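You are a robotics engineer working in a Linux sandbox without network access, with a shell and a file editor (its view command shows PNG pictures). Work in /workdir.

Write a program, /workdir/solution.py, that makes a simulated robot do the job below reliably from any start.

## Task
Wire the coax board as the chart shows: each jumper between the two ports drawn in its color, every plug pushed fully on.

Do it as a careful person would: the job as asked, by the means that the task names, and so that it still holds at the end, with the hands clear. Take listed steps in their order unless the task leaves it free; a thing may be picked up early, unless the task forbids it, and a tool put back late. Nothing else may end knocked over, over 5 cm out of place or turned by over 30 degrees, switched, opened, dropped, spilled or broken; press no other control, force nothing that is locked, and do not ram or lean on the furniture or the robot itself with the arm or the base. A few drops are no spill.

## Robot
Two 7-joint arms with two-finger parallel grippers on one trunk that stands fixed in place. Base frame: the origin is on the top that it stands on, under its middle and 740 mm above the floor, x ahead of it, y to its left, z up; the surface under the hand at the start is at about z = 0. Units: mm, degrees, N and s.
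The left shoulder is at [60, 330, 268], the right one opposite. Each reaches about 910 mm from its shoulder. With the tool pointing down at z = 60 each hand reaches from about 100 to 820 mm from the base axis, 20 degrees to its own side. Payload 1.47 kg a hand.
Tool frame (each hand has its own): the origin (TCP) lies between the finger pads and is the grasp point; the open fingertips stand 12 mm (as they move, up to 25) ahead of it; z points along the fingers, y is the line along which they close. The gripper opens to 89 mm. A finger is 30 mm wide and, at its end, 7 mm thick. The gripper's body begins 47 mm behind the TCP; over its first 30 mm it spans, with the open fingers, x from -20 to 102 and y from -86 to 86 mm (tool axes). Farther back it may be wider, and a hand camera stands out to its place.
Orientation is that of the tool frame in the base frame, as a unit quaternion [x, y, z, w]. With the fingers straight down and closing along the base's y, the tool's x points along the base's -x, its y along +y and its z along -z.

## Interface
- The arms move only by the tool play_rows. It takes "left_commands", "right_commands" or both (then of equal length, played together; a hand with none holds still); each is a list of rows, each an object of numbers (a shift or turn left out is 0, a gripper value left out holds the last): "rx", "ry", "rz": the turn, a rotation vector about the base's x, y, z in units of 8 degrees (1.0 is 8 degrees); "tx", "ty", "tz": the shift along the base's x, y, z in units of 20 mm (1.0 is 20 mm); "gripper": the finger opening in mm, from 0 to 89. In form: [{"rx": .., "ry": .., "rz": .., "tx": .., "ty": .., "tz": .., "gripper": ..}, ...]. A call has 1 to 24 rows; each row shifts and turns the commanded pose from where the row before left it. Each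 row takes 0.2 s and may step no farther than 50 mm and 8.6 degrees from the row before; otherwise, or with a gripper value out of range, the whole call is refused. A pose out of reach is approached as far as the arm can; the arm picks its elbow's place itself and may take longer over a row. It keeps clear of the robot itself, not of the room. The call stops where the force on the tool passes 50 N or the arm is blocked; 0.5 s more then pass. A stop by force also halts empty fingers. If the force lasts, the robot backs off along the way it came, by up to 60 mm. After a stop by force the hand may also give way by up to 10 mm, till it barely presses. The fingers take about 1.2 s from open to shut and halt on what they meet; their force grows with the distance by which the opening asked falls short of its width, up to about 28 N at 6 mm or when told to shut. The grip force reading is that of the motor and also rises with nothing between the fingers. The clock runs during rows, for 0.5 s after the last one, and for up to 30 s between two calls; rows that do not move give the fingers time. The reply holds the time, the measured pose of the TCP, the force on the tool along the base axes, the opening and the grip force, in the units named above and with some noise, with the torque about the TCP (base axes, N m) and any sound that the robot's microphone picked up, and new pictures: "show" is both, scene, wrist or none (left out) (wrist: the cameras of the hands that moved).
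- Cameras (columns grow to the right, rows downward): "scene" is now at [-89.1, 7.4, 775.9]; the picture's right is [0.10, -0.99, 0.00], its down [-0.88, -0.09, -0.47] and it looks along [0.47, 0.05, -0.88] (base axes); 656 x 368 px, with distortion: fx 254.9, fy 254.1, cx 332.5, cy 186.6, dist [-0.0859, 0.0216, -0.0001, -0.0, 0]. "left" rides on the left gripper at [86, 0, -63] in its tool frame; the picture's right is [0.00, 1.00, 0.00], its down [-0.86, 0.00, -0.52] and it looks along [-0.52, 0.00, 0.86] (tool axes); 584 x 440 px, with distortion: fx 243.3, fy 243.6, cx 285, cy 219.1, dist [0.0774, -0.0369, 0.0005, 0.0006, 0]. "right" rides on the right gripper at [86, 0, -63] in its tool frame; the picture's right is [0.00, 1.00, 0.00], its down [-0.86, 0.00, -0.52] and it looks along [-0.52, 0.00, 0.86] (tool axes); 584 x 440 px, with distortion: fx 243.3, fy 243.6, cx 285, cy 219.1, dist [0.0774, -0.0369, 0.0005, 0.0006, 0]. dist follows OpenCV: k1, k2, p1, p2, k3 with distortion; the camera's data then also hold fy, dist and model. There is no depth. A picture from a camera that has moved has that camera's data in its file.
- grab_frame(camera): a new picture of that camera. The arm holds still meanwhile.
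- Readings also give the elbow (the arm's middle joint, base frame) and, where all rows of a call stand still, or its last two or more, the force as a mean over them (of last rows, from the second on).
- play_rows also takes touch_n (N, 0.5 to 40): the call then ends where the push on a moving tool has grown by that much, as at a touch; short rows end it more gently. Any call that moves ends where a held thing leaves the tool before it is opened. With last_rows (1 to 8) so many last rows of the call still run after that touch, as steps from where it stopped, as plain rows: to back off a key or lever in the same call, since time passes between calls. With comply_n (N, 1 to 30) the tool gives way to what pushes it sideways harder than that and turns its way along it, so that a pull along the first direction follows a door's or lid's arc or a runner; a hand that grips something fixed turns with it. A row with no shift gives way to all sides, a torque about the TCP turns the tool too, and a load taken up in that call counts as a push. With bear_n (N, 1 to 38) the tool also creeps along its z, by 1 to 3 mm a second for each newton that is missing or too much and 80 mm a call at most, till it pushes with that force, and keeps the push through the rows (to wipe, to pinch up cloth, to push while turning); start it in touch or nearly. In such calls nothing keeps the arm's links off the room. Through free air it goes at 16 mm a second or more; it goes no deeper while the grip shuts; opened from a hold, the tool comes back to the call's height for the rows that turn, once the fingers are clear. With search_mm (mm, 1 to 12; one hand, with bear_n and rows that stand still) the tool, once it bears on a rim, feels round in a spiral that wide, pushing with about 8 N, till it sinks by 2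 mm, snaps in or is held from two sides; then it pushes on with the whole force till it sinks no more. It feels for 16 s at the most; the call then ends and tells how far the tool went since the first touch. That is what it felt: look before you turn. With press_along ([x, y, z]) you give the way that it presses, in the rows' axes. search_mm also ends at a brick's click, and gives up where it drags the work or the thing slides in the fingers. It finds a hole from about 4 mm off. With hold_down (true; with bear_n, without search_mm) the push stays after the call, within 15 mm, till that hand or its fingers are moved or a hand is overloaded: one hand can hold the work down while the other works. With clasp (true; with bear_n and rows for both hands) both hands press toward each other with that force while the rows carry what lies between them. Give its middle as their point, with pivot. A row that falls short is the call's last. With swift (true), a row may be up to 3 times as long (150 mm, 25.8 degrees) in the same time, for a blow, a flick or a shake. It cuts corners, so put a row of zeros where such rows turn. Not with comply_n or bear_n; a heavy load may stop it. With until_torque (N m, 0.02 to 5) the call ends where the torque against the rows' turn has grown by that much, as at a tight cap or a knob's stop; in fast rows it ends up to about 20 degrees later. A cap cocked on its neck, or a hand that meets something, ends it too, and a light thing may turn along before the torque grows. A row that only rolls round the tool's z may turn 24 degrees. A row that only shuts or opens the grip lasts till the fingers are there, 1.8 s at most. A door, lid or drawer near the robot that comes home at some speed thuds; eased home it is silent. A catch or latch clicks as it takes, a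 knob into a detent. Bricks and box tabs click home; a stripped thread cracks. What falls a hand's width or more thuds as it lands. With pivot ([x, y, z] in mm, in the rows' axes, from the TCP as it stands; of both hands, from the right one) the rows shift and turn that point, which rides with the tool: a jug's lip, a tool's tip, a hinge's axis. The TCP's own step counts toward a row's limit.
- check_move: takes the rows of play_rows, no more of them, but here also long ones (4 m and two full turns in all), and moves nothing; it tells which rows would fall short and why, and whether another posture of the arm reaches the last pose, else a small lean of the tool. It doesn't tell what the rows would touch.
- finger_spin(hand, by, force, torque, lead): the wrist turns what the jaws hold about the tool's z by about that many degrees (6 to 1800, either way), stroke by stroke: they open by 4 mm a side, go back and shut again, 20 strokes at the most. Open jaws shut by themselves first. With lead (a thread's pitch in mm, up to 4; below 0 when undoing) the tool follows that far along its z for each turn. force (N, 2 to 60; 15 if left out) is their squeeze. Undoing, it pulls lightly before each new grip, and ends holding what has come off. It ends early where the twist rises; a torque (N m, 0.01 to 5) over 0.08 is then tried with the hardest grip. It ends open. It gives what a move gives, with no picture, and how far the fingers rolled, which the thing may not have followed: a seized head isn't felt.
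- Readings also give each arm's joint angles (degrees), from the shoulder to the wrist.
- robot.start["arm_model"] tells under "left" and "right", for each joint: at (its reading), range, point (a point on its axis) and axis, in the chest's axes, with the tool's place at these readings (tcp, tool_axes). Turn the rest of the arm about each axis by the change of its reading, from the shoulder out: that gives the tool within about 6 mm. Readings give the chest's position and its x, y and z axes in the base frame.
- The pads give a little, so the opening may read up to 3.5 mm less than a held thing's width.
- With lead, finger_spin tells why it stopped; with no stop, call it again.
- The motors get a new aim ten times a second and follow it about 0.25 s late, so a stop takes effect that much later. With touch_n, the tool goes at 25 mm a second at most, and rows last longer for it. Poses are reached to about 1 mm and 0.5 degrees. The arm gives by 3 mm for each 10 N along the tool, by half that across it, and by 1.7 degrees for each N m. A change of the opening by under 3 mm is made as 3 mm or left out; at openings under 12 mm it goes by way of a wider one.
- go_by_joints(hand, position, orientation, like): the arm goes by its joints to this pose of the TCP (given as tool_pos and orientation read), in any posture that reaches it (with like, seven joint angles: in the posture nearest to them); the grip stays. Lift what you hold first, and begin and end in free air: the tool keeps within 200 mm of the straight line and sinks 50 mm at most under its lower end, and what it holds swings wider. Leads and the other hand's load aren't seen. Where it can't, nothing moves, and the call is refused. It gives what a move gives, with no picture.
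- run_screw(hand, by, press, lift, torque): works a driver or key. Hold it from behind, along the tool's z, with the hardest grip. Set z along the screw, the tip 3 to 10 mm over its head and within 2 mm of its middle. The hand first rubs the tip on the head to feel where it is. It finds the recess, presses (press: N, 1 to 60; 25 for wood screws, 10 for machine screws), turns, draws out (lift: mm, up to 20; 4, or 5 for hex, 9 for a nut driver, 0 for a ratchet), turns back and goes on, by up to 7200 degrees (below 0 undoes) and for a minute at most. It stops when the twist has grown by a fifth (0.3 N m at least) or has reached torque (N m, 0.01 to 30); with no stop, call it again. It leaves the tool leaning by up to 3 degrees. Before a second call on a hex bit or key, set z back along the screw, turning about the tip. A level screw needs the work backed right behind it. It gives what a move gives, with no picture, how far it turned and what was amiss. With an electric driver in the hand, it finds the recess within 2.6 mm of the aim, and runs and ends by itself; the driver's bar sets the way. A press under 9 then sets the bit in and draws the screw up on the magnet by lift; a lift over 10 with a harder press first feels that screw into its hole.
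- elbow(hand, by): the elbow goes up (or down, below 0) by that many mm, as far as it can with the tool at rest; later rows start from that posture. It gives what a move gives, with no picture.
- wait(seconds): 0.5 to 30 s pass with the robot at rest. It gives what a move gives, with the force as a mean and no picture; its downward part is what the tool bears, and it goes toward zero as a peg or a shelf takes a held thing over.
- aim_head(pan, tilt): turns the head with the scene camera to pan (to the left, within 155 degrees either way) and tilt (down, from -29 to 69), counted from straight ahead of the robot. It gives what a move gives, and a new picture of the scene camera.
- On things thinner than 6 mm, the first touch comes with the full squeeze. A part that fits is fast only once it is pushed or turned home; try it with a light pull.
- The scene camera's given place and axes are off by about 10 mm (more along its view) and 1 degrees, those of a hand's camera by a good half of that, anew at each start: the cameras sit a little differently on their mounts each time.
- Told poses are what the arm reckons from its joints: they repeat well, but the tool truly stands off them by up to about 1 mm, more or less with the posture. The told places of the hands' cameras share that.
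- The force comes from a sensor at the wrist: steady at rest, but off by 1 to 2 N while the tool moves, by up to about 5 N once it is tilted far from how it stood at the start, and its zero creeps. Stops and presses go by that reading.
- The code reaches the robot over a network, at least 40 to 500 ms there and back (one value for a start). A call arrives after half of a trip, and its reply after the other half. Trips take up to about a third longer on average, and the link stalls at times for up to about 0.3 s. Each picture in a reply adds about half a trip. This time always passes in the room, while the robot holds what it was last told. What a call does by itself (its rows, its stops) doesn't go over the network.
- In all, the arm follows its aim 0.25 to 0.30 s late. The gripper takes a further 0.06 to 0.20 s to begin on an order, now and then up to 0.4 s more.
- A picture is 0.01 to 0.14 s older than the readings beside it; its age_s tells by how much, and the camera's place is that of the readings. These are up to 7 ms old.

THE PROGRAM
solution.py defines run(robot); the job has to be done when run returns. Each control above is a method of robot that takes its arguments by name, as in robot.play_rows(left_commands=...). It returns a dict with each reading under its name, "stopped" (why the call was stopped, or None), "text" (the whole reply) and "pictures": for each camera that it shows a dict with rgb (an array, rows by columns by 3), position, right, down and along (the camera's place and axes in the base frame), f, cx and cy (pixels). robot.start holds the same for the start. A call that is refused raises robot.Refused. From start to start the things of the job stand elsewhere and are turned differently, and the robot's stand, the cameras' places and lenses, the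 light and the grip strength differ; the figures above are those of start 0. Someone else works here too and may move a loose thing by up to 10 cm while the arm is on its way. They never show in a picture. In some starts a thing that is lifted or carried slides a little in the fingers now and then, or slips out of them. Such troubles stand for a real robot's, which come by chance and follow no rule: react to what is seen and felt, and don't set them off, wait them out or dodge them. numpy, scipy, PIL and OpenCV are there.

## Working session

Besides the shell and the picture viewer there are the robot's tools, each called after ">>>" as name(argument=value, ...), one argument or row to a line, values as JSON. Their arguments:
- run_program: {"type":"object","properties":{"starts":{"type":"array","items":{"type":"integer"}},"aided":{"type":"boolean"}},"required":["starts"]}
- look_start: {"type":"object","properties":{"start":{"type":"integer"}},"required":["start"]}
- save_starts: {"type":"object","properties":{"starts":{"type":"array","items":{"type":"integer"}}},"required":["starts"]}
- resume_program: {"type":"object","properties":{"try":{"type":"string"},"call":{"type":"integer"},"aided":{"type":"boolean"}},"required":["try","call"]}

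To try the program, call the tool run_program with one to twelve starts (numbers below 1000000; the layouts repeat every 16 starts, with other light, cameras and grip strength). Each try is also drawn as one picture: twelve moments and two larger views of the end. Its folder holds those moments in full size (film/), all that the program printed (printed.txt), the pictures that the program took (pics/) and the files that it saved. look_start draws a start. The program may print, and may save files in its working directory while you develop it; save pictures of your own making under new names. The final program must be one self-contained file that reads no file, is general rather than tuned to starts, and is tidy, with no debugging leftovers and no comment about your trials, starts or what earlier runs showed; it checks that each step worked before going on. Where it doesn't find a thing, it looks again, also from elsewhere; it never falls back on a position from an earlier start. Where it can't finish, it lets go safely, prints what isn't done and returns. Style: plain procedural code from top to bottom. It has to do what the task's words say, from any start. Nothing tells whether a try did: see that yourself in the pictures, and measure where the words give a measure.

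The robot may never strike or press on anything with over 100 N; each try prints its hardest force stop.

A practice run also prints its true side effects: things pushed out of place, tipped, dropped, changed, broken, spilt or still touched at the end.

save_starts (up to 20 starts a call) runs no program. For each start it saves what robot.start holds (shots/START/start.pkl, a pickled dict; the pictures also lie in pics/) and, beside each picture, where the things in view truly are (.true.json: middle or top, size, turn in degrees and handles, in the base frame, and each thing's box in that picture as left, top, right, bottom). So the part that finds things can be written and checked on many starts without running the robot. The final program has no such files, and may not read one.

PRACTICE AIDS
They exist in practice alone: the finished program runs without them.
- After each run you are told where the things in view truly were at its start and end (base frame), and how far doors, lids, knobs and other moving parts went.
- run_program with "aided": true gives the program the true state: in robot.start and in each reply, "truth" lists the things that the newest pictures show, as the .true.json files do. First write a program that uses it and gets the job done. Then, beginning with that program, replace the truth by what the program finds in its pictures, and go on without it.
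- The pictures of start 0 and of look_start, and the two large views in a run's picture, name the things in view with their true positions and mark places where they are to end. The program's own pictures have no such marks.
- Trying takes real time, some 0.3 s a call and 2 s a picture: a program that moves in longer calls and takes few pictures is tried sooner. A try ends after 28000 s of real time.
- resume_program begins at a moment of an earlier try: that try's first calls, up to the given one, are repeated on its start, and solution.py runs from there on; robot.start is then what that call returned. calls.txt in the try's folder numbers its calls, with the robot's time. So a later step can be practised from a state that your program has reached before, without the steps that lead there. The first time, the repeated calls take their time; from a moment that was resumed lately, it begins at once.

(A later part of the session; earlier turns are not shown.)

```bash
cd /workdir && ls && ls dev runs && cat dev/lib.py dev/kin.py
```

```text
dev
pics
runs
shots
solution.py
start0
dev:
__pycache__
a.png
b.png
cam.py
kin.py
lib.py
mont.py
t1.py
t2.py
t3.py
view.py
vis0.py

runs:
002_start1
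003_start1
004_start1
005_start1
006_start1
007_start1
008_start1
009_start0
009_start10
009_start3
009_start5
009_start6
009_start8
010_start1
import numpy as np, cv2, pickle, time
from scipy.spatial.transform import Rotation as Rot
def unit(v):
    v=np.asarray(v,float); return v/np.linalg.norm(v)
def rotv(v): return Rot.from_rotvec(v).as_matrix()
def frame(z,x):
    z=unit(z); x=np.asarray(x,float); x=unit(x-z*(x@z)); return np.column_stack([x,np.cross(z,x),z])
class S: pass
G=S()
def init(robot):
    G.robot=robot; G.r=robot.start; G.log=[]
def pose(h,r=None):
    r=r or G.r
    return np.array(r[h+'_tool_pos'],float), Rot.from_quat(r[h+'_orientation']).as_matrix()
def rows_to(p0,R0,p1,R1,step=40,turn=7.5,nmin=1):
    dv=Rot.from_matrix(R1@R0.T).as_rotvec(degrees=True); dp=np.asarray(p1)-p0
    n=int(max(nmin,np.ceil(np.linalg.norm(dp)/step),np.ceil(np.linalg.norm(dv)/turn)))
    return [dict(tx=dp[0]/n/20,ty=dp[1]/n/20,tz=dp[2]/n/20,rx=dv[0]/n/8,ry=dv[1]/n/8,rz=dv[2]/n/8) for _ in range(n)]
def play(h,rows,**k):
    for i in range(0,len(rows),24):
        G.r=G.robot.play_rows(**{h+'_commands':[{a:float(b) for a,b in r.items()} for r in rows[i:i+24]]},**k)
        if G.r['stopped']: print('STOPPED',G.r['stopped']); break
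    return G.r
def move(h,p,R=None,step=40,turn=7.5,grip=None,**k):
    p0,R0=pose(h)
    if R is None: R=R0
    rows=rows_to(p0,R0,np.array(p,float),R,step,turn)
    if grip is not None: rows[0]['gripper']=grip
    play(h,rows,**k)
    p1,R1=pose(h)
    print('move',h,np.round(p,1),'err',np.round(p1-p,1),round(np.degrees(Rot.from_matrix(R1@R.T).magnitude()),2),'F',G.r[h+'_contact_force'],'q',G.r[h+'_joint angles'],'t',G.r['time_s'])
    return G.r
def grip(h,w):
    play(h,[dict(gripper=w)]); print('grip',G.r[h+'_width'],G.r[h+'_finger_force'])
def joints(h,p,R,like=None):
    k={} if like is None else dict(like=[float(x) for x in like])
    G.r=G.robot.go_by_joints(hand=h,position=[float(x) for x in p],orientation=[float(x) for x in Rot.from_matrix(R).as_quat()],**k)
    p1,R1=pose(h)
    print('joints',h,np.round(p,1),'err',np.round(p1-p,1),round(np.degrees(Rot.from_matrix(R1@R.T).magnitude()),2),'q',G.r[h+'_joint angles'],'t',G.r['time_s'],G.r['stopped'])
def snap(c,tag=''):
    r=G.robot.grab_frame(camera=c)
    G.log.append((tag,c,r)); G.last=r
    return r
def dump(name='log.pkl'):
    pickle.dump(G.log,open(name,'wb'))
Z=np.array([0,0,1.])
CT=np.column_stack([[0,1,0],unit([-0.855,0,-0.518]),unit([-0.518,0,0.855])])
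def campose(c,target,down):
    along=unit(np.array(target,float)-c); down=unit(np.array(down,float)-along*(along@np.array(down,float)))
    R=np.column_stack([np.cross(down,along),down,along])@CT.T
    return np.array(c,float)-R@[86,0,-63],R
def truth(col):
    for t in G.last.get('truth',[]):
        if col in t['name']: print('   T',t['name'],t['centre'],t.get('tilt'),t.get('yaw'),t.get('foot_top_z'))
import numpy as np
from scipy.spatial.transform import Rotation as Rot
def make_arm(start,h):
    m=start['arm_model'][h]
    C=np.array(start['chest axes']).T; c=np.array(start['chest position'])
    ax=np.array(m['axis'])@C.T; ax/=np.linalg.norm(ax,axis=1)[:,None]
    K=np.array([np.cross(np.eye(3),a) for a in ax])
    u,_,v=np.linalg.svd(C@np.array(m['tool_axes']).T)
    return dict(at=np.radians(m['at']),lim=np.radians(m['range']),pt=np.array(m['point'])@C.T+c,ax=ax,K=K,K2=K@K,tcp=C@m['tcp']+c,R=u@v)
def fk(A,q):
    q=np.atleast_2d(q); n=len(q); d=q-A['at']
    R=np.broadcast_to(np.eye(3),(n,3,3)); t=np.zeros((n,3)); P=np.empty((n,7,3)); W=np.empty((n,7,3))
    for j in range(7):
        P[:,j]=R@A['pt'][j]+t; W[:,j]=R@A['ax'][j]
        R=R@(np.eye(3)+np.sin(d[:,j,None,None])*A['K'][j]+(1-np.cos(d[:,j,None,None]))*A['K2'][j])
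        t=P[:,j]-R@A['pt'][j]
    return R@A['tcp']+t,R@A['R'],P,W
def ik(A,p,R,q,it=40,margin=0.1):
    q=np.array(np.atleast_2d(q),float); n=len(q)
    p=np.broadcast_to(p,(n,3)); R=np.broadcast_to(R,(n,3,3))
    for k in range(it):
        t,M,P,W=fk(A,q)
        e=np.concatenate([(p-t)/300,Rot.from_matrix(R@M.transpose(0,2,1)).as_rotvec()],1)
        if np.abs(e).max()<1e-3: break
        J=np.concatenate([np.cross(W,t[:,None]-P)/300,W],2)
        dq=(J@np.linalg.solve(J.transpose(0,2,1)@J+1e-3*np.eye(6),e[...,None]))[...,0]
        dq*=np.minimum(1,0.4/(np.abs(dq).max(1,keepdims=True)+1e-9))
        q=np.clip(q+dq,A['lim'][:,0]+margin,A['lim'][:,1]-margin)
    return q,np.abs(e).max(1)<5e-3
```

```bash
cd /workdir && cat dev/cam.py dev/vis0.py dev/t1.py dev/t2.py dev/t3.py dev/view.py dev/mont.py
```

```text
import numpy as np, cv2, json
def load(path):
    d=json.load(open(path[:-4]+'.json')); d['rgb']=cv2.imread(path)[:,:,::-1].copy(); return d
def RK(p):
    R=np.column_stack([p['right'],p['down'],p['along']]); u,s,v=np.linalg.svd(R); R=u@v
    K=np.array([[p['f'],0,p['cx']],[0,p.get('fy',p['f']),p['cy']],[0,0,1.]])
    return R,K,np.array(p['dist'],float),np.array(p['position'],float)
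def proj(p,X):
    R,K,d,c=RK(p); Y=(np.reshape(X,(-1,3))-c)@R
    x=Y[:,0]/Y[:,2];y=Y[:,1]/Y[:,2];r2=x*x+y*y
    k=1+d[0]*r2+d[1]*r2*r2+d[4]*r2**3
    return np.column_stack([K[0,0]*(x*k+2*d[2]*x*y+d[3]*(r2+2*x*x))+K[0,2],K[1,1]*(y*k+d[2]*(r2+2*y*y)+2*d[3]*x*y)+K[1,2]])
def ray(p,uv):
    R,K,d,c=RK(p)
    n=cv2.undistortPointsIter(np.reshape(uv,(-1,1,2)).astype(float),K,d,None,None,(3,50,1e-9))[:,0]
    v=np.column_stack([n,np.ones(len(n))])@R.T
    return c,v/np.linalg.norm(v,axis=1)[:,None]
def onz(p,uv,z):
    c,v=ray(p,uv); return c+v*((z-c[2])/v[:,2])[:,None]
def tri(obs):
    A=np.zeros((3,3));b=np.zeros(3)
    for p,uv in obs:
        c,v=ray(p,uv);M=np.eye(3)-np.outer(v[0],v[0]);A+=M;b+=M@c
    return np.linalg.solve(A,b)
def ortho(p,o,ex,ey,nx,ny,interp=cv2.INTER_LINEAR):
    X,Y=np.meshgrid(np.arange(nx),np.arange(ny))
    P=np.asarray(o,float)+X[...,None]*np.asarray(ex,float)+Y[...,None]*np.asarray(ey,float)
    uv=proj(p,P.reshape(-1,3)).reshape(ny,nx,2).astype(np.float32)
    return cv2.remap(p['rgb'],uv[...,0],uv[...,1],interp)
import pickle
def pics(run):
    out=[]
    for tag,c,r in pickle.load(open(f'/workdir/runs/{run}/log.pkl','rb')):
        p=dict(r['pictures'][c]); p['cam']=c; p['truth']=r.get('truth'); out.append(p)
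    return out
import numpy as np, cv2, pickle
from scipy.spatial.transform import Rotation as Rot
from scipy.optimize import least_squares
from cam import pics
def rotz(a): return np.array([[np.cos(a),-np.sin(a),0],[np.sin(a),np.cos(a),0],[0,0,1]])
def view(p,fix=np.zeros(6)):
    u,_,v=np.linalg.svd(np.column_stack([p['right'],p['down'],p['along']])); R=u@v
    return dict(p,R=R@Rot.from_rotvec(fix[3:]).as_matrix(),c=np.array(p['position'])+R@fix[:3])
def project(v,X):
    Y=(np.asarray(X,float)-v['c'])@v['R']; z=np.maximum(Y[...,2],1e-3)
    x,y=Y[...,0]/z,Y[...,1]/z; r2=x*x+y*y; k1,k2,p1,p2,k3=v['dist']
    s=np.minimum(r2,3.0); k=1+s*(k1+s*(k2+s*k3))
    return np.stack([v['f']*(x*k+2*p1*x*y+p2*(s+2*x*x))+v['cx'],v['fy']*(y*k+p1*(s+2*y*y)+2*p2*x*y)+v['cy']],-1)
def sample(v,im,X,interp=cv2.INTER_LINEAR):
    uv=np.clip(project(v,X),-9,9999).astype(np.float32)
    return cv2.remap(im,uv[...,0],uv[...,1],interp,borderValue=(np.nan,)*4)
def grid(o,ex,ey,nx,ny):
    return np.asarray(o,float)+np.arange(nx)[:,None,None]*np.asarray(ex,float)+np.arange(ny)[None,:,None]*np.asarray(ey,float)
DEV=[(-101,-33,-178,0,.6),(-103,-29,37,178,0),(26,96,-180,59,1),(27,96,100,179,.5)]
def find_board(views):
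    best=(-9,None)
    bx,by=np.meshgrid(np.arange(-116,117,4.),np.arange(-196,197,4.),indexing='ij')
    dev=np.zeros(bx.shape,np.float32); lum=dev.copy()
    for x0,x1,y0,y1,l in DEV:
        m=(bx>x0)&(bx<x1)&(by>y0)&(by<y1); dev[m]=1; lum[m]=l-.55
    for v in views:
        L=np.log(cv2.GaussianBlur(v['rgb'].astype(np.float32),(0,0),1)+8)
        grey=L[...,2]-L[...,0]
        F=np.dstack([grey,L.mean(2)])
        for a in np.radians(np.arange(-70,71,2.5)):
            R=rotz(a); o=np.array([350,150,37])-R@[500,600,0]
            S=sample(v,F,grid(o,R[:,0]*4,R[:,1]*4,250,300))
            ok=np.isfinite(S[...,0]); S=np.where(ok[...,None],S,np.nanmedian(S[::4,::4],(0,1)))
            s=cv2.matchTemplate(S[...,0],dev,cv2.TM_CCOEFF_NORMED)+.5*cv2.matchTemplate(S[...,1],lum,cv2.TM_CCOEFF_NORMED)
            s[cv2.matchTemplate(ok.astype(np.float32),np.ones_like(dev),cv2.TM_CCORR)<.7*dev.size]=-1
            i,j=np.unravel_index(s.argmax(),s.shape)
            if s[i,j]>best[0]: best=(s[i,j],np.r_[(o+R@[i*4+116,j*4+196,0])[:2],a])
    return best
PORTS=np.array([(-65,-155,50),(-65,-111,50),(-65,-67,50),(-65,-23,50),(-65,64,50),(-65,109,50),(-65,154,50),(65,-155,50),(65,-108,50),(65,-61,50),(65,-14,50),(65,33,50),(65,139,50)],float)
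def place(b,X): return np.asarray(X,float)@rotz(b[2]).T+[b[0],b[1],0]
def find_top(v,X,reach):
    step=.25; n=int((reach+8)/step); t=(np.arange(65)-32)*step
    d=X-v['c']; dist=np.linalg.norm(d)
    if -d[2]/dist<.45 or dist>300: return None
    S=sample(v,v['rgb'].astype(np.float32),grid(X-[n*step,n*step,0],[step,0,0],[0,step,0],2*n+1,2*n+1),cv2.INTER_CUBIC)
    if not np.isfinite(S).all(): return None
    G=np.dstack(np.meshgrid(t,t,indexing='ij')); foot=d[:2]/d[2]*9
    r=np.linalg.norm(G,axis=2)
    side=np.linalg.norm(G-np.clip(G@foot/(foot@foot+1e-9),0,1)[...,None]*foot,axis=2)<4.75
    blur=dist/v['f']*.7/step
    gold=cv2.GaussianBlur((side&(r>3.4)).astype(np.float32),(0,0),blur)
    s=cv2.matchTemplate(np.log(S[...,0].clip(0)+8)-np.log(S[...,2].clip(0)+8),gold,cv2.TM_CCOEFF_NORMED)
    i,j=np.unravel_index(s.argmax(),s.shape)
    red=S[...,0]+S[...,1]
    dot=(cv2.GaussianBlur(red,(0,0),blur*1.3+2)-cv2.GaussianBlur(red,(0,0),2))[i+26:i+39,j+26:j+39]/red[i+26:i+39,j+26:j+39].mean()
    a,b=np.unravel_index(dot.argmax(),dot.shape)
    Y0=X+np.array([i+32-n,j+32-n,0])*step
    if min(a,b)==0 or max(a,b)==12: return s[i,j],0,project(v,Y0),project(v,Y0)
    sub=lambda l,m,h:(l-h)/(2*(l-2*m+h))
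    Y=Y0+np.array([a-6+sub(*dot[a-1:a+2,b]),b-6+sub(*dot[a,b-1:b+2]),0])*step
    return s[i,j],dot[a,b],project(v,Y),project(v,Y0)
import sys,time; sys.path.insert(0,'dev')
from vis0 import *
np.set_printoptions(precision=2,suppress=True,linewidth=170)
sets=[]
for s in (0,3,5,6,8,10):
    P=pics(f'009_start{s}'); t=time.time()
    print(s,[ (round(float(x[0]),2),x[1]) for x in [find_board([view(P[k])]) for k in (0,1,2,8,13)]],round(time.time()-t,1))
    for cam,k0 in (('left',8),('right',3)):
        b=find_board([view(P[k0])])[1]; obs=[]
        for p in P:
            if p['cam']!=cam: continue
            for i,X in enumerate(place(b,PORTS)):
                f=find_top(view(p),X,12)
                if f and f[0]>.6 and f[1]>.01: obs.append((p,i,f[2],f))
        sets.append((s,cam,b,obs))
def res1(x,ports,obs):
    return np.concatenate([project(view(p,x[3:]),place(x[:3],ports[i]))-uv for p,i,uv,f in obs])
def res(z):
    ports=PORTS+z[:39].reshape(13,3); o=[z[:39]*.02]
    for k,(s,cam,b,obs) in enumerate(sets):
        x=z[39+9*k:48+9*k]; o+=[res1(x,ports,obs),x[3:6]/30,x[6:]/.05]
    return np.concatenate(o)
sets=[x for x in sets if x[1]=='left']
z=np.r_[np.zeros(39),np.concatenate([np.r_[b,np.zeros(6)] for s,c,b,o in sets])]
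z=least_squares(res,z,loss='soft_l1',f_scale=.5,x_scale='jac',max_nfev=25).x
ports=PORTS+z[:39].reshape(13,3); print(ports)
for k,(s,cam,b,obs) in enumerate(sets):
    x=z[39+9*k:48+9*k]; e=np.linalg.norm(res1(x,ports,obs).reshape(-1,2),axis=1)
    print(s,cam,len(obs),x[:2],np.degrees(x[2]).round(2),x[3:6],np.degrees(x[6:]),np.percentile(e,[50,80,95]),np.median([o[3][0] for o in obs]).round(2),np.median([o[3][1] for o in obs]).round(3))
import sys,time; sys.path.insert(0,'dev')
from vis0 import *
from mont import mont
np.set_printoptions(precision=1,suppress=True,linewidth=170)
P=pics('009_start8'); fix=np.r_[1.95,-.52,.81,np.radians([.35,.23,-.21])]
def rays(v,uv):
    K=np.array([[v['f'],0,v['cx']],[0,v['fy'],v['cy']],[0,0,1.]])
    n=cv2.undistortPointsIter(np.reshape(uv,(-1,1,2)).astype(float),K,np.array(v['dist']),None,None,(3,50,1e-9))[:,0]
    d=np.column_stack([n,np.ones(len(n))])@v['R'].T; return d/np.linalg.norm(d,axis=1)[:,None]
def tri(obs):
    A=np.zeros((3,3));b=np.zeros(3)
    for v,uv in obs:
        d=rays(v,uv)[0];M=np.eye(3)-np.outer(d,d);A+=M;b+=M@v['c']
    return np.linalg.solve(A,b)
a,b=view(P[1],fix),view(P[8],fix)
pts=np.array([tri([(a,(640-584,277)),(b,(194,739-440))]),tri([(a,(665-584,329)),(b,(242,807-440))]),tri([(a,(737-584,270)),(b,(315,731-440))]),tri([(a,(819-584,222)),(b,(389,673-440))]),tri([(a,(616-584,331)),(b,(183,810-440))])])
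print(pts)
ims=[]
for lean in (25,):
  for v in (b,view(P[3])):
    yaw=np.radians(4); l=np.radians(lean); R=rotz(yaw)
    o=np.array([614,245,0])-R[:,0]*96.5; up=R[:,0]*np.sin(l)+[0,0,np.cos(l)]
    print((pts-o)@np.column_stack([-R[:,1],up,np.cross(up,R[:,1])]))
    im=np.nan_to_num(sample(v,v['rgb'].astype(np.float32),grid(o+R[:,1]*220+up*310,-up*.5,-R[:,1]*.5,640,880),cv2.INTER_CUBIC)).clip(0,255).astype(np.uint8)[:,:,::-1].copy()
    for y in range(-220,220,20): cv2.line(im,((220+y)*2,630),((220+y)*2,640),(0,255,0)); cv2.putText(im,str(y),((220+y)*2-8,626),0,0.33,(0,0,255))
    for x in range(0,310,20): cv2.line(im,(0,(310-x)*2),(8,(310-x)*2),(0,255,0)); cv2.putText(im,str(x),(10,(310-x)*2+4),0,0.33,(0,0,255))
    ims.append(im)
cv2.imwrite('dev/a.png',mont(ims,2))
import sys,time; sys.path.insert(0,'dev')
from vis0 import *
from kin import *
from cam import load
from mont import mont
st=pickle.load(open('shots/1/start.pkl','rb'))
A={h:make_arm(st,h) for h in ('left','right')}
def balls(h,q,w):
    t,R,P,W=[x[0] for x in fk(A[h],np.radians(q))]
    H=[(0,s*(w/2+13),-22,17) for s in(-1,1)]+[(0,s*(w/2+24),-45,17) for s in(-1,1)]+[(5,s*15,-68,30) for s in(-1,1)]+[(3,s*15,-100,34) for s in(-1,1)]+[(0,0,-135,42),(0,0,-175,42),(0,0,-210,45),(0,0,-247,48),(-42,0,-100,27),(90,0,-81,24),(60,0,-105,12)]
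    B=[np.r_[t+R@x[:3],x[3]] for x in H]
    f=W[4]*np.sign(W[4]@(P[3]-P[4]))
    B+=[np.r_[P[4]+f*d,r] for d,r in((0,62),(70,58),(140,55),(210,52),(280,52),(340,55))]
    B+=[np.r_[P[3],72]]+[np.r_[P[0]+(P[2]-P[0])*k,r] for k,r in((0,80),(.3,62),(.55,55),(.8,58))]
    B+=[np.r_[P[0][:2],z,52] for z in(30,90,150,200)]
    return np.array(B)
def draw(p,Bs,sc=1.5):
    v=view(p); im=cv2.resize(p['rgb'][:,:,::-1],None,fx=sc,fy=sc)
    for b in Bs:
        d=b[:3]-v['c']; n=np.linalg.norm(d)
        if d@v['R'][:,2]<60: continue
        e1=np.cross(d,[.1,.2,1]);e1/=np.linalg.norm(e1);e2=np.cross(d/n,e1); a=np.linspace(0,6.29,30)[:,None]
        r=b[3]*n/np.sqrt(max(n*n-b[3]**2,1))
        cv2.polylines(im,[np.clip(project(v,b[:3]+r*(np.cos(a)*e1+np.sin(a)*e2))*sc,-3000,3000).astype(np.int32)],True,(0,200,0),1)
    return im
pole=np.array([(0,0,z,r) for z,r in((20,50),(90,50),(200,30),(400,30),(600,30))],float)
qr=[27.5,16.5,31.2,72.6,-13.7,122.8,-9.7]; ql=[-71.3, -44.9, 18.1, 140.2, 12.9, 83.5, 120.2]; qr2=[44.2,35.2,22.1,83.6,-12.4,93.9,3.8]
ims=[draw(load('runs/008_start1/pics/045_left.png'),np.r_[balls('right',qr,15),pole]),
 draw(load('runs/006_start1/pics/025_scene.png'),np.r_[balls('right',qr2,15),balls('left',ql,89),pole]),
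 draw(load('runs/006_start1/pics/024_right.png'),pole),
 draw(load('runs/008_start1/pics/031_left.png'),np.r_[balls('right',[39.1,-48.0,3.3,152.7,53.6,27.0,-60.4],15),pole])]
cv2.imwrite('dev/a.png',mont(ims,2))
import sys,glob,os; sys.path.insert(0,'/workdir/dev')
from mont import *
# view.py run cols scale idx...   (pictures after the start's)
run=glob.glob(f'/workdir/runs/{sys.argv[1]}*')[0]
fs=[f for f in sorted(glob.glob(run+'/pics/*.png'),key=lambda f:(int(os.path.basename(f).split('_')[0]),f)) if '/000_' not in f]
idx=eval(sys.argv[4]) if len(sys.argv)>4 else range(len(fs))
ims=[]
for k in idx:
    im=cv2.imread(fs[k])
    cv2.putText(im,os.path.basename(fs[k])[:-4],(3,16),0,0.6,(0,255,255),2); ims.append(im)
cv2.imwrite('/workdir/dev/a.png',mont(ims,int(sys.argv[2]),float(sys.argv[3]))); print(len(fs))
import sys,cv2,numpy as np
def mont(ims,cols,scale=1):
    ims=[cv2.imread(i) if isinstance(i,str) else i for i in ims]
    if scale!=1: ims=[cv2.resize(i,None,fx=scale,fy=scale,interpolation=cv2.INTER_CUBIC if scale>1 else cv2.INTER_AREA) for i in ims]
    h=max(i.shape[0] for i in ims);w=max(i.shape[1] for i in ims)
    rows=(len(ims)+cols-1)//cols
    o=np.zeros((rows*h,cols*w,3),np.uint8)
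    for k,i in enumerate(ims):
        if i.ndim==2: i=cv2.cvtColor(i,cv2.COLOR_GRAY2BGR)
        o[k//cols*h:k//cols*h+i.shape[0],k%cols*w:k%cols*w+i.shape[1]]=i
    return o
if __name__=='__main__':
    cv2.imwrite(sys.argv[1],mont(sys.argv[4:],int(sys.argv[2]),float(sys.argv[3])))
```

```bash
cd /workdir && cat solution.py
```

```text
import sys; sys.path.insert(0,'/workdir/dev')
import lib
from lib import *
lib.print=lambda *a:None
def tb():
    r=G.robot.grab_frame(camera='right')
    return [(t['centre'],t['tilt']) for t in r['truth'] if t['name']=='blue coax plug' and t['centre'][1]>100]
def run(robot):
    init(robot)
    G.r=robot.wait(seconds=0.5)
    p,R=pose('right')
    m=R.T@(np.array([255.6,140,51.3])-p)
    port=np.array([252,138,50.])
    y=R[:,1]; e=np.cross(y,Z)
    for off,ax,ang in (([0,0],y,0),([1,0],y,0),([0,0],y,6),([0,0],y,-6),([0,0],e,6),([3,0],y,10),([0,0],y,-12),([4,3],y,0)):
        R2=rotv(np.radians(ang)*ax)@R
        move('right',port+[0,0,15]-R2@m,R2)
        move('right',port+np.r_[off,3]-R2@m,R2)
        t=G.r['time_s']
        play('right',[dict()]*3,bear_n=36,search_mm=6,press_along=[0,0,-1])
        p1,R1=pose('right')
        print(off,ang,np.round(p1+R1@m-port,1),round(G.r['time_s']-t,1),[l[:70] for l in G.r['text'].split('\n') if not l.startswith(('left','right_','chest','head','time','right j'))],tb(),G.r['right_width'])
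        F=[]
        for i in range(30):
            play('right',[dict(tz=1.5/20)]); F.append(G.r['right_contact_force'][2])
            if pose('right')[0][2]>p1[2]+7: break
        print('   pull',F[-9:],G.r.get('heard'))
        move('right',port+[0,0,15]-R2@m,R2)
        move('right',port+[0,0,15]-R@m,R)
        print('   after',tb())
```

View /workdir/start0/pics/000_scene.png

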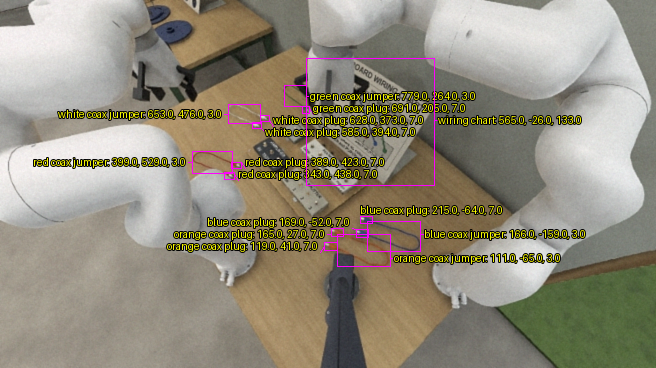

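```bash
cd /workdir && python3 dev/view.py 009_start3 3 1 "[0,1,2,3,4,5,6,7,8,9,10,11]" && cat runs/009_start3/calls.txt | cut -c1-220 | head -50
```

```text
14
1 1.2 s play_rows
2 2.5 s play_rows
3 4.5 s play_rows
4 4.6 s grab_frame
5 6.2 s play_rows
6 6.3 s grab_frame
7 9.2 s play_rows
8 9.3 s grab_frame
9 11.0 s play_rows
10 11.1 s grab_frame
11 12.7 s play_rows
12 12.8 s grab_frame
13 16.6 s play_rows
14 16.8 s grab_frame
15 18.5 s play_rows
16 18.7 s grab_frame
17 19.7 s play_rows
18 19.8 s grab_frame
19 23.1 s play_rows
20 25.7 s play_rows
21 25.9 s grab_frame
22 27.5 s play_rows
23 27.7 s grab_frame
24 31.1 s play_rows
25 31.2 s grab_frame
26 34.2 s play_rows
27 34.3 s grab_frame
28 36.7 s play_rows
29 36.8 s grab_frame
30 37.0 s grab_frame
```

View /workdir/dev/a.png

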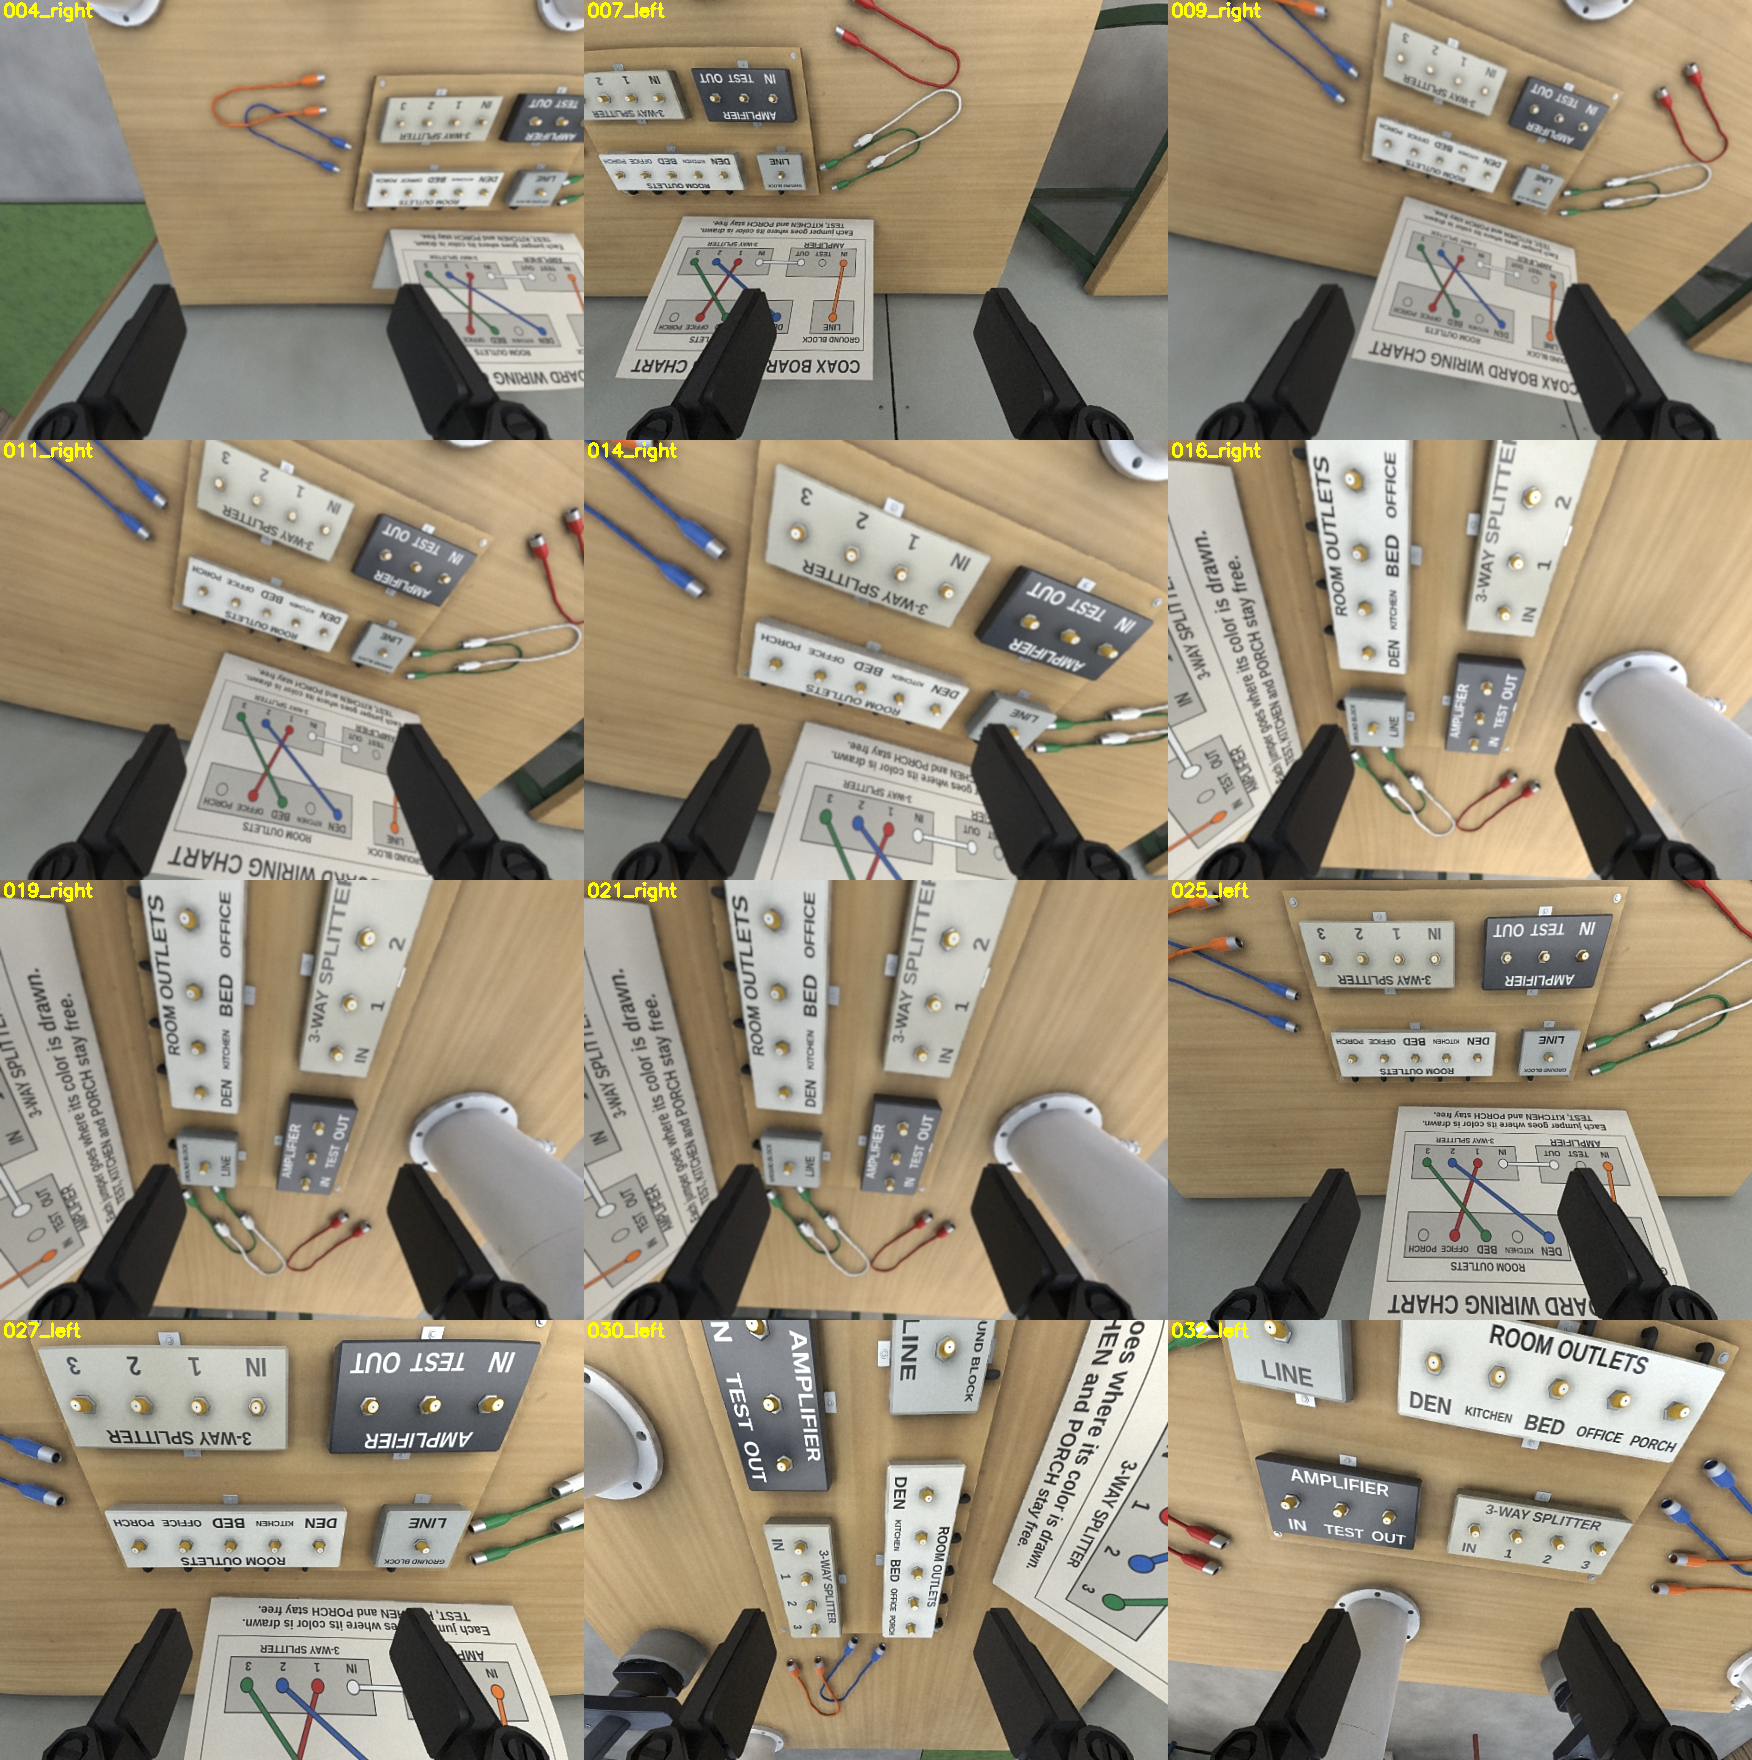

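```bash
cd /workdir && ls runs/008_start1/pics/*.png runs/007_start1/pics/*.png runs/006_start1/pics/*.png runs/005_start1/pics/*.png | tr '\n' ' ' ; python3 dev/view.py 008_start1 3 1 && cp dev/a.png dev/b.png && python3 dev/view.py 006_start1 3 1
```

```text
runs/005_start1/pics/000_left.png runs/005_start1/pics/000_right.png runs/005_start1/pics/000_scene.png runs/005_start1/pics/005_right.png runs/005_start1/pics/006_left.png runs/005_start1/pics/010_right.png runs/005_start1/pics/011_left.png runs/005_start1/pics/013_right.png runs/005_start1/pics/014_left.png runs/005_start1/pics/016_right.png runs/005_start1/pics/017_left.png runs/005_start1/pics/020_right.png runs/005_start1/pics/021_left.png runs/006_start1/pics/024_right.png runs/006_start1/pics/025_scene.png runs/006_start1/pics/027_right.png runs/006_start1/pics/028_scene.png runs/006_start1/pics/030_right.png runs/007_start1/pics/031_right.png runs/007_start1/pics/040_right.png runs/007_start1/pics/043_right.png runs/007_start1/pics/046_right.png runs/007_start1/pics/048_right.png runs/007_start1/pics/051_right.png runs/007_start1/pics/052_scene.png runs/008_start1/pics/024_left.png runs/008_start1/pics/026_left.png runs/008_start1/pics/028_left.png runs/008_start1/pics/031_left.png runs/008_start1/pics/034_right.png runs/008_start1/pics/038_left.png runs/008_start1/pics/042_left.png runs/008_start1/pics/045_left.png 8
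5
```

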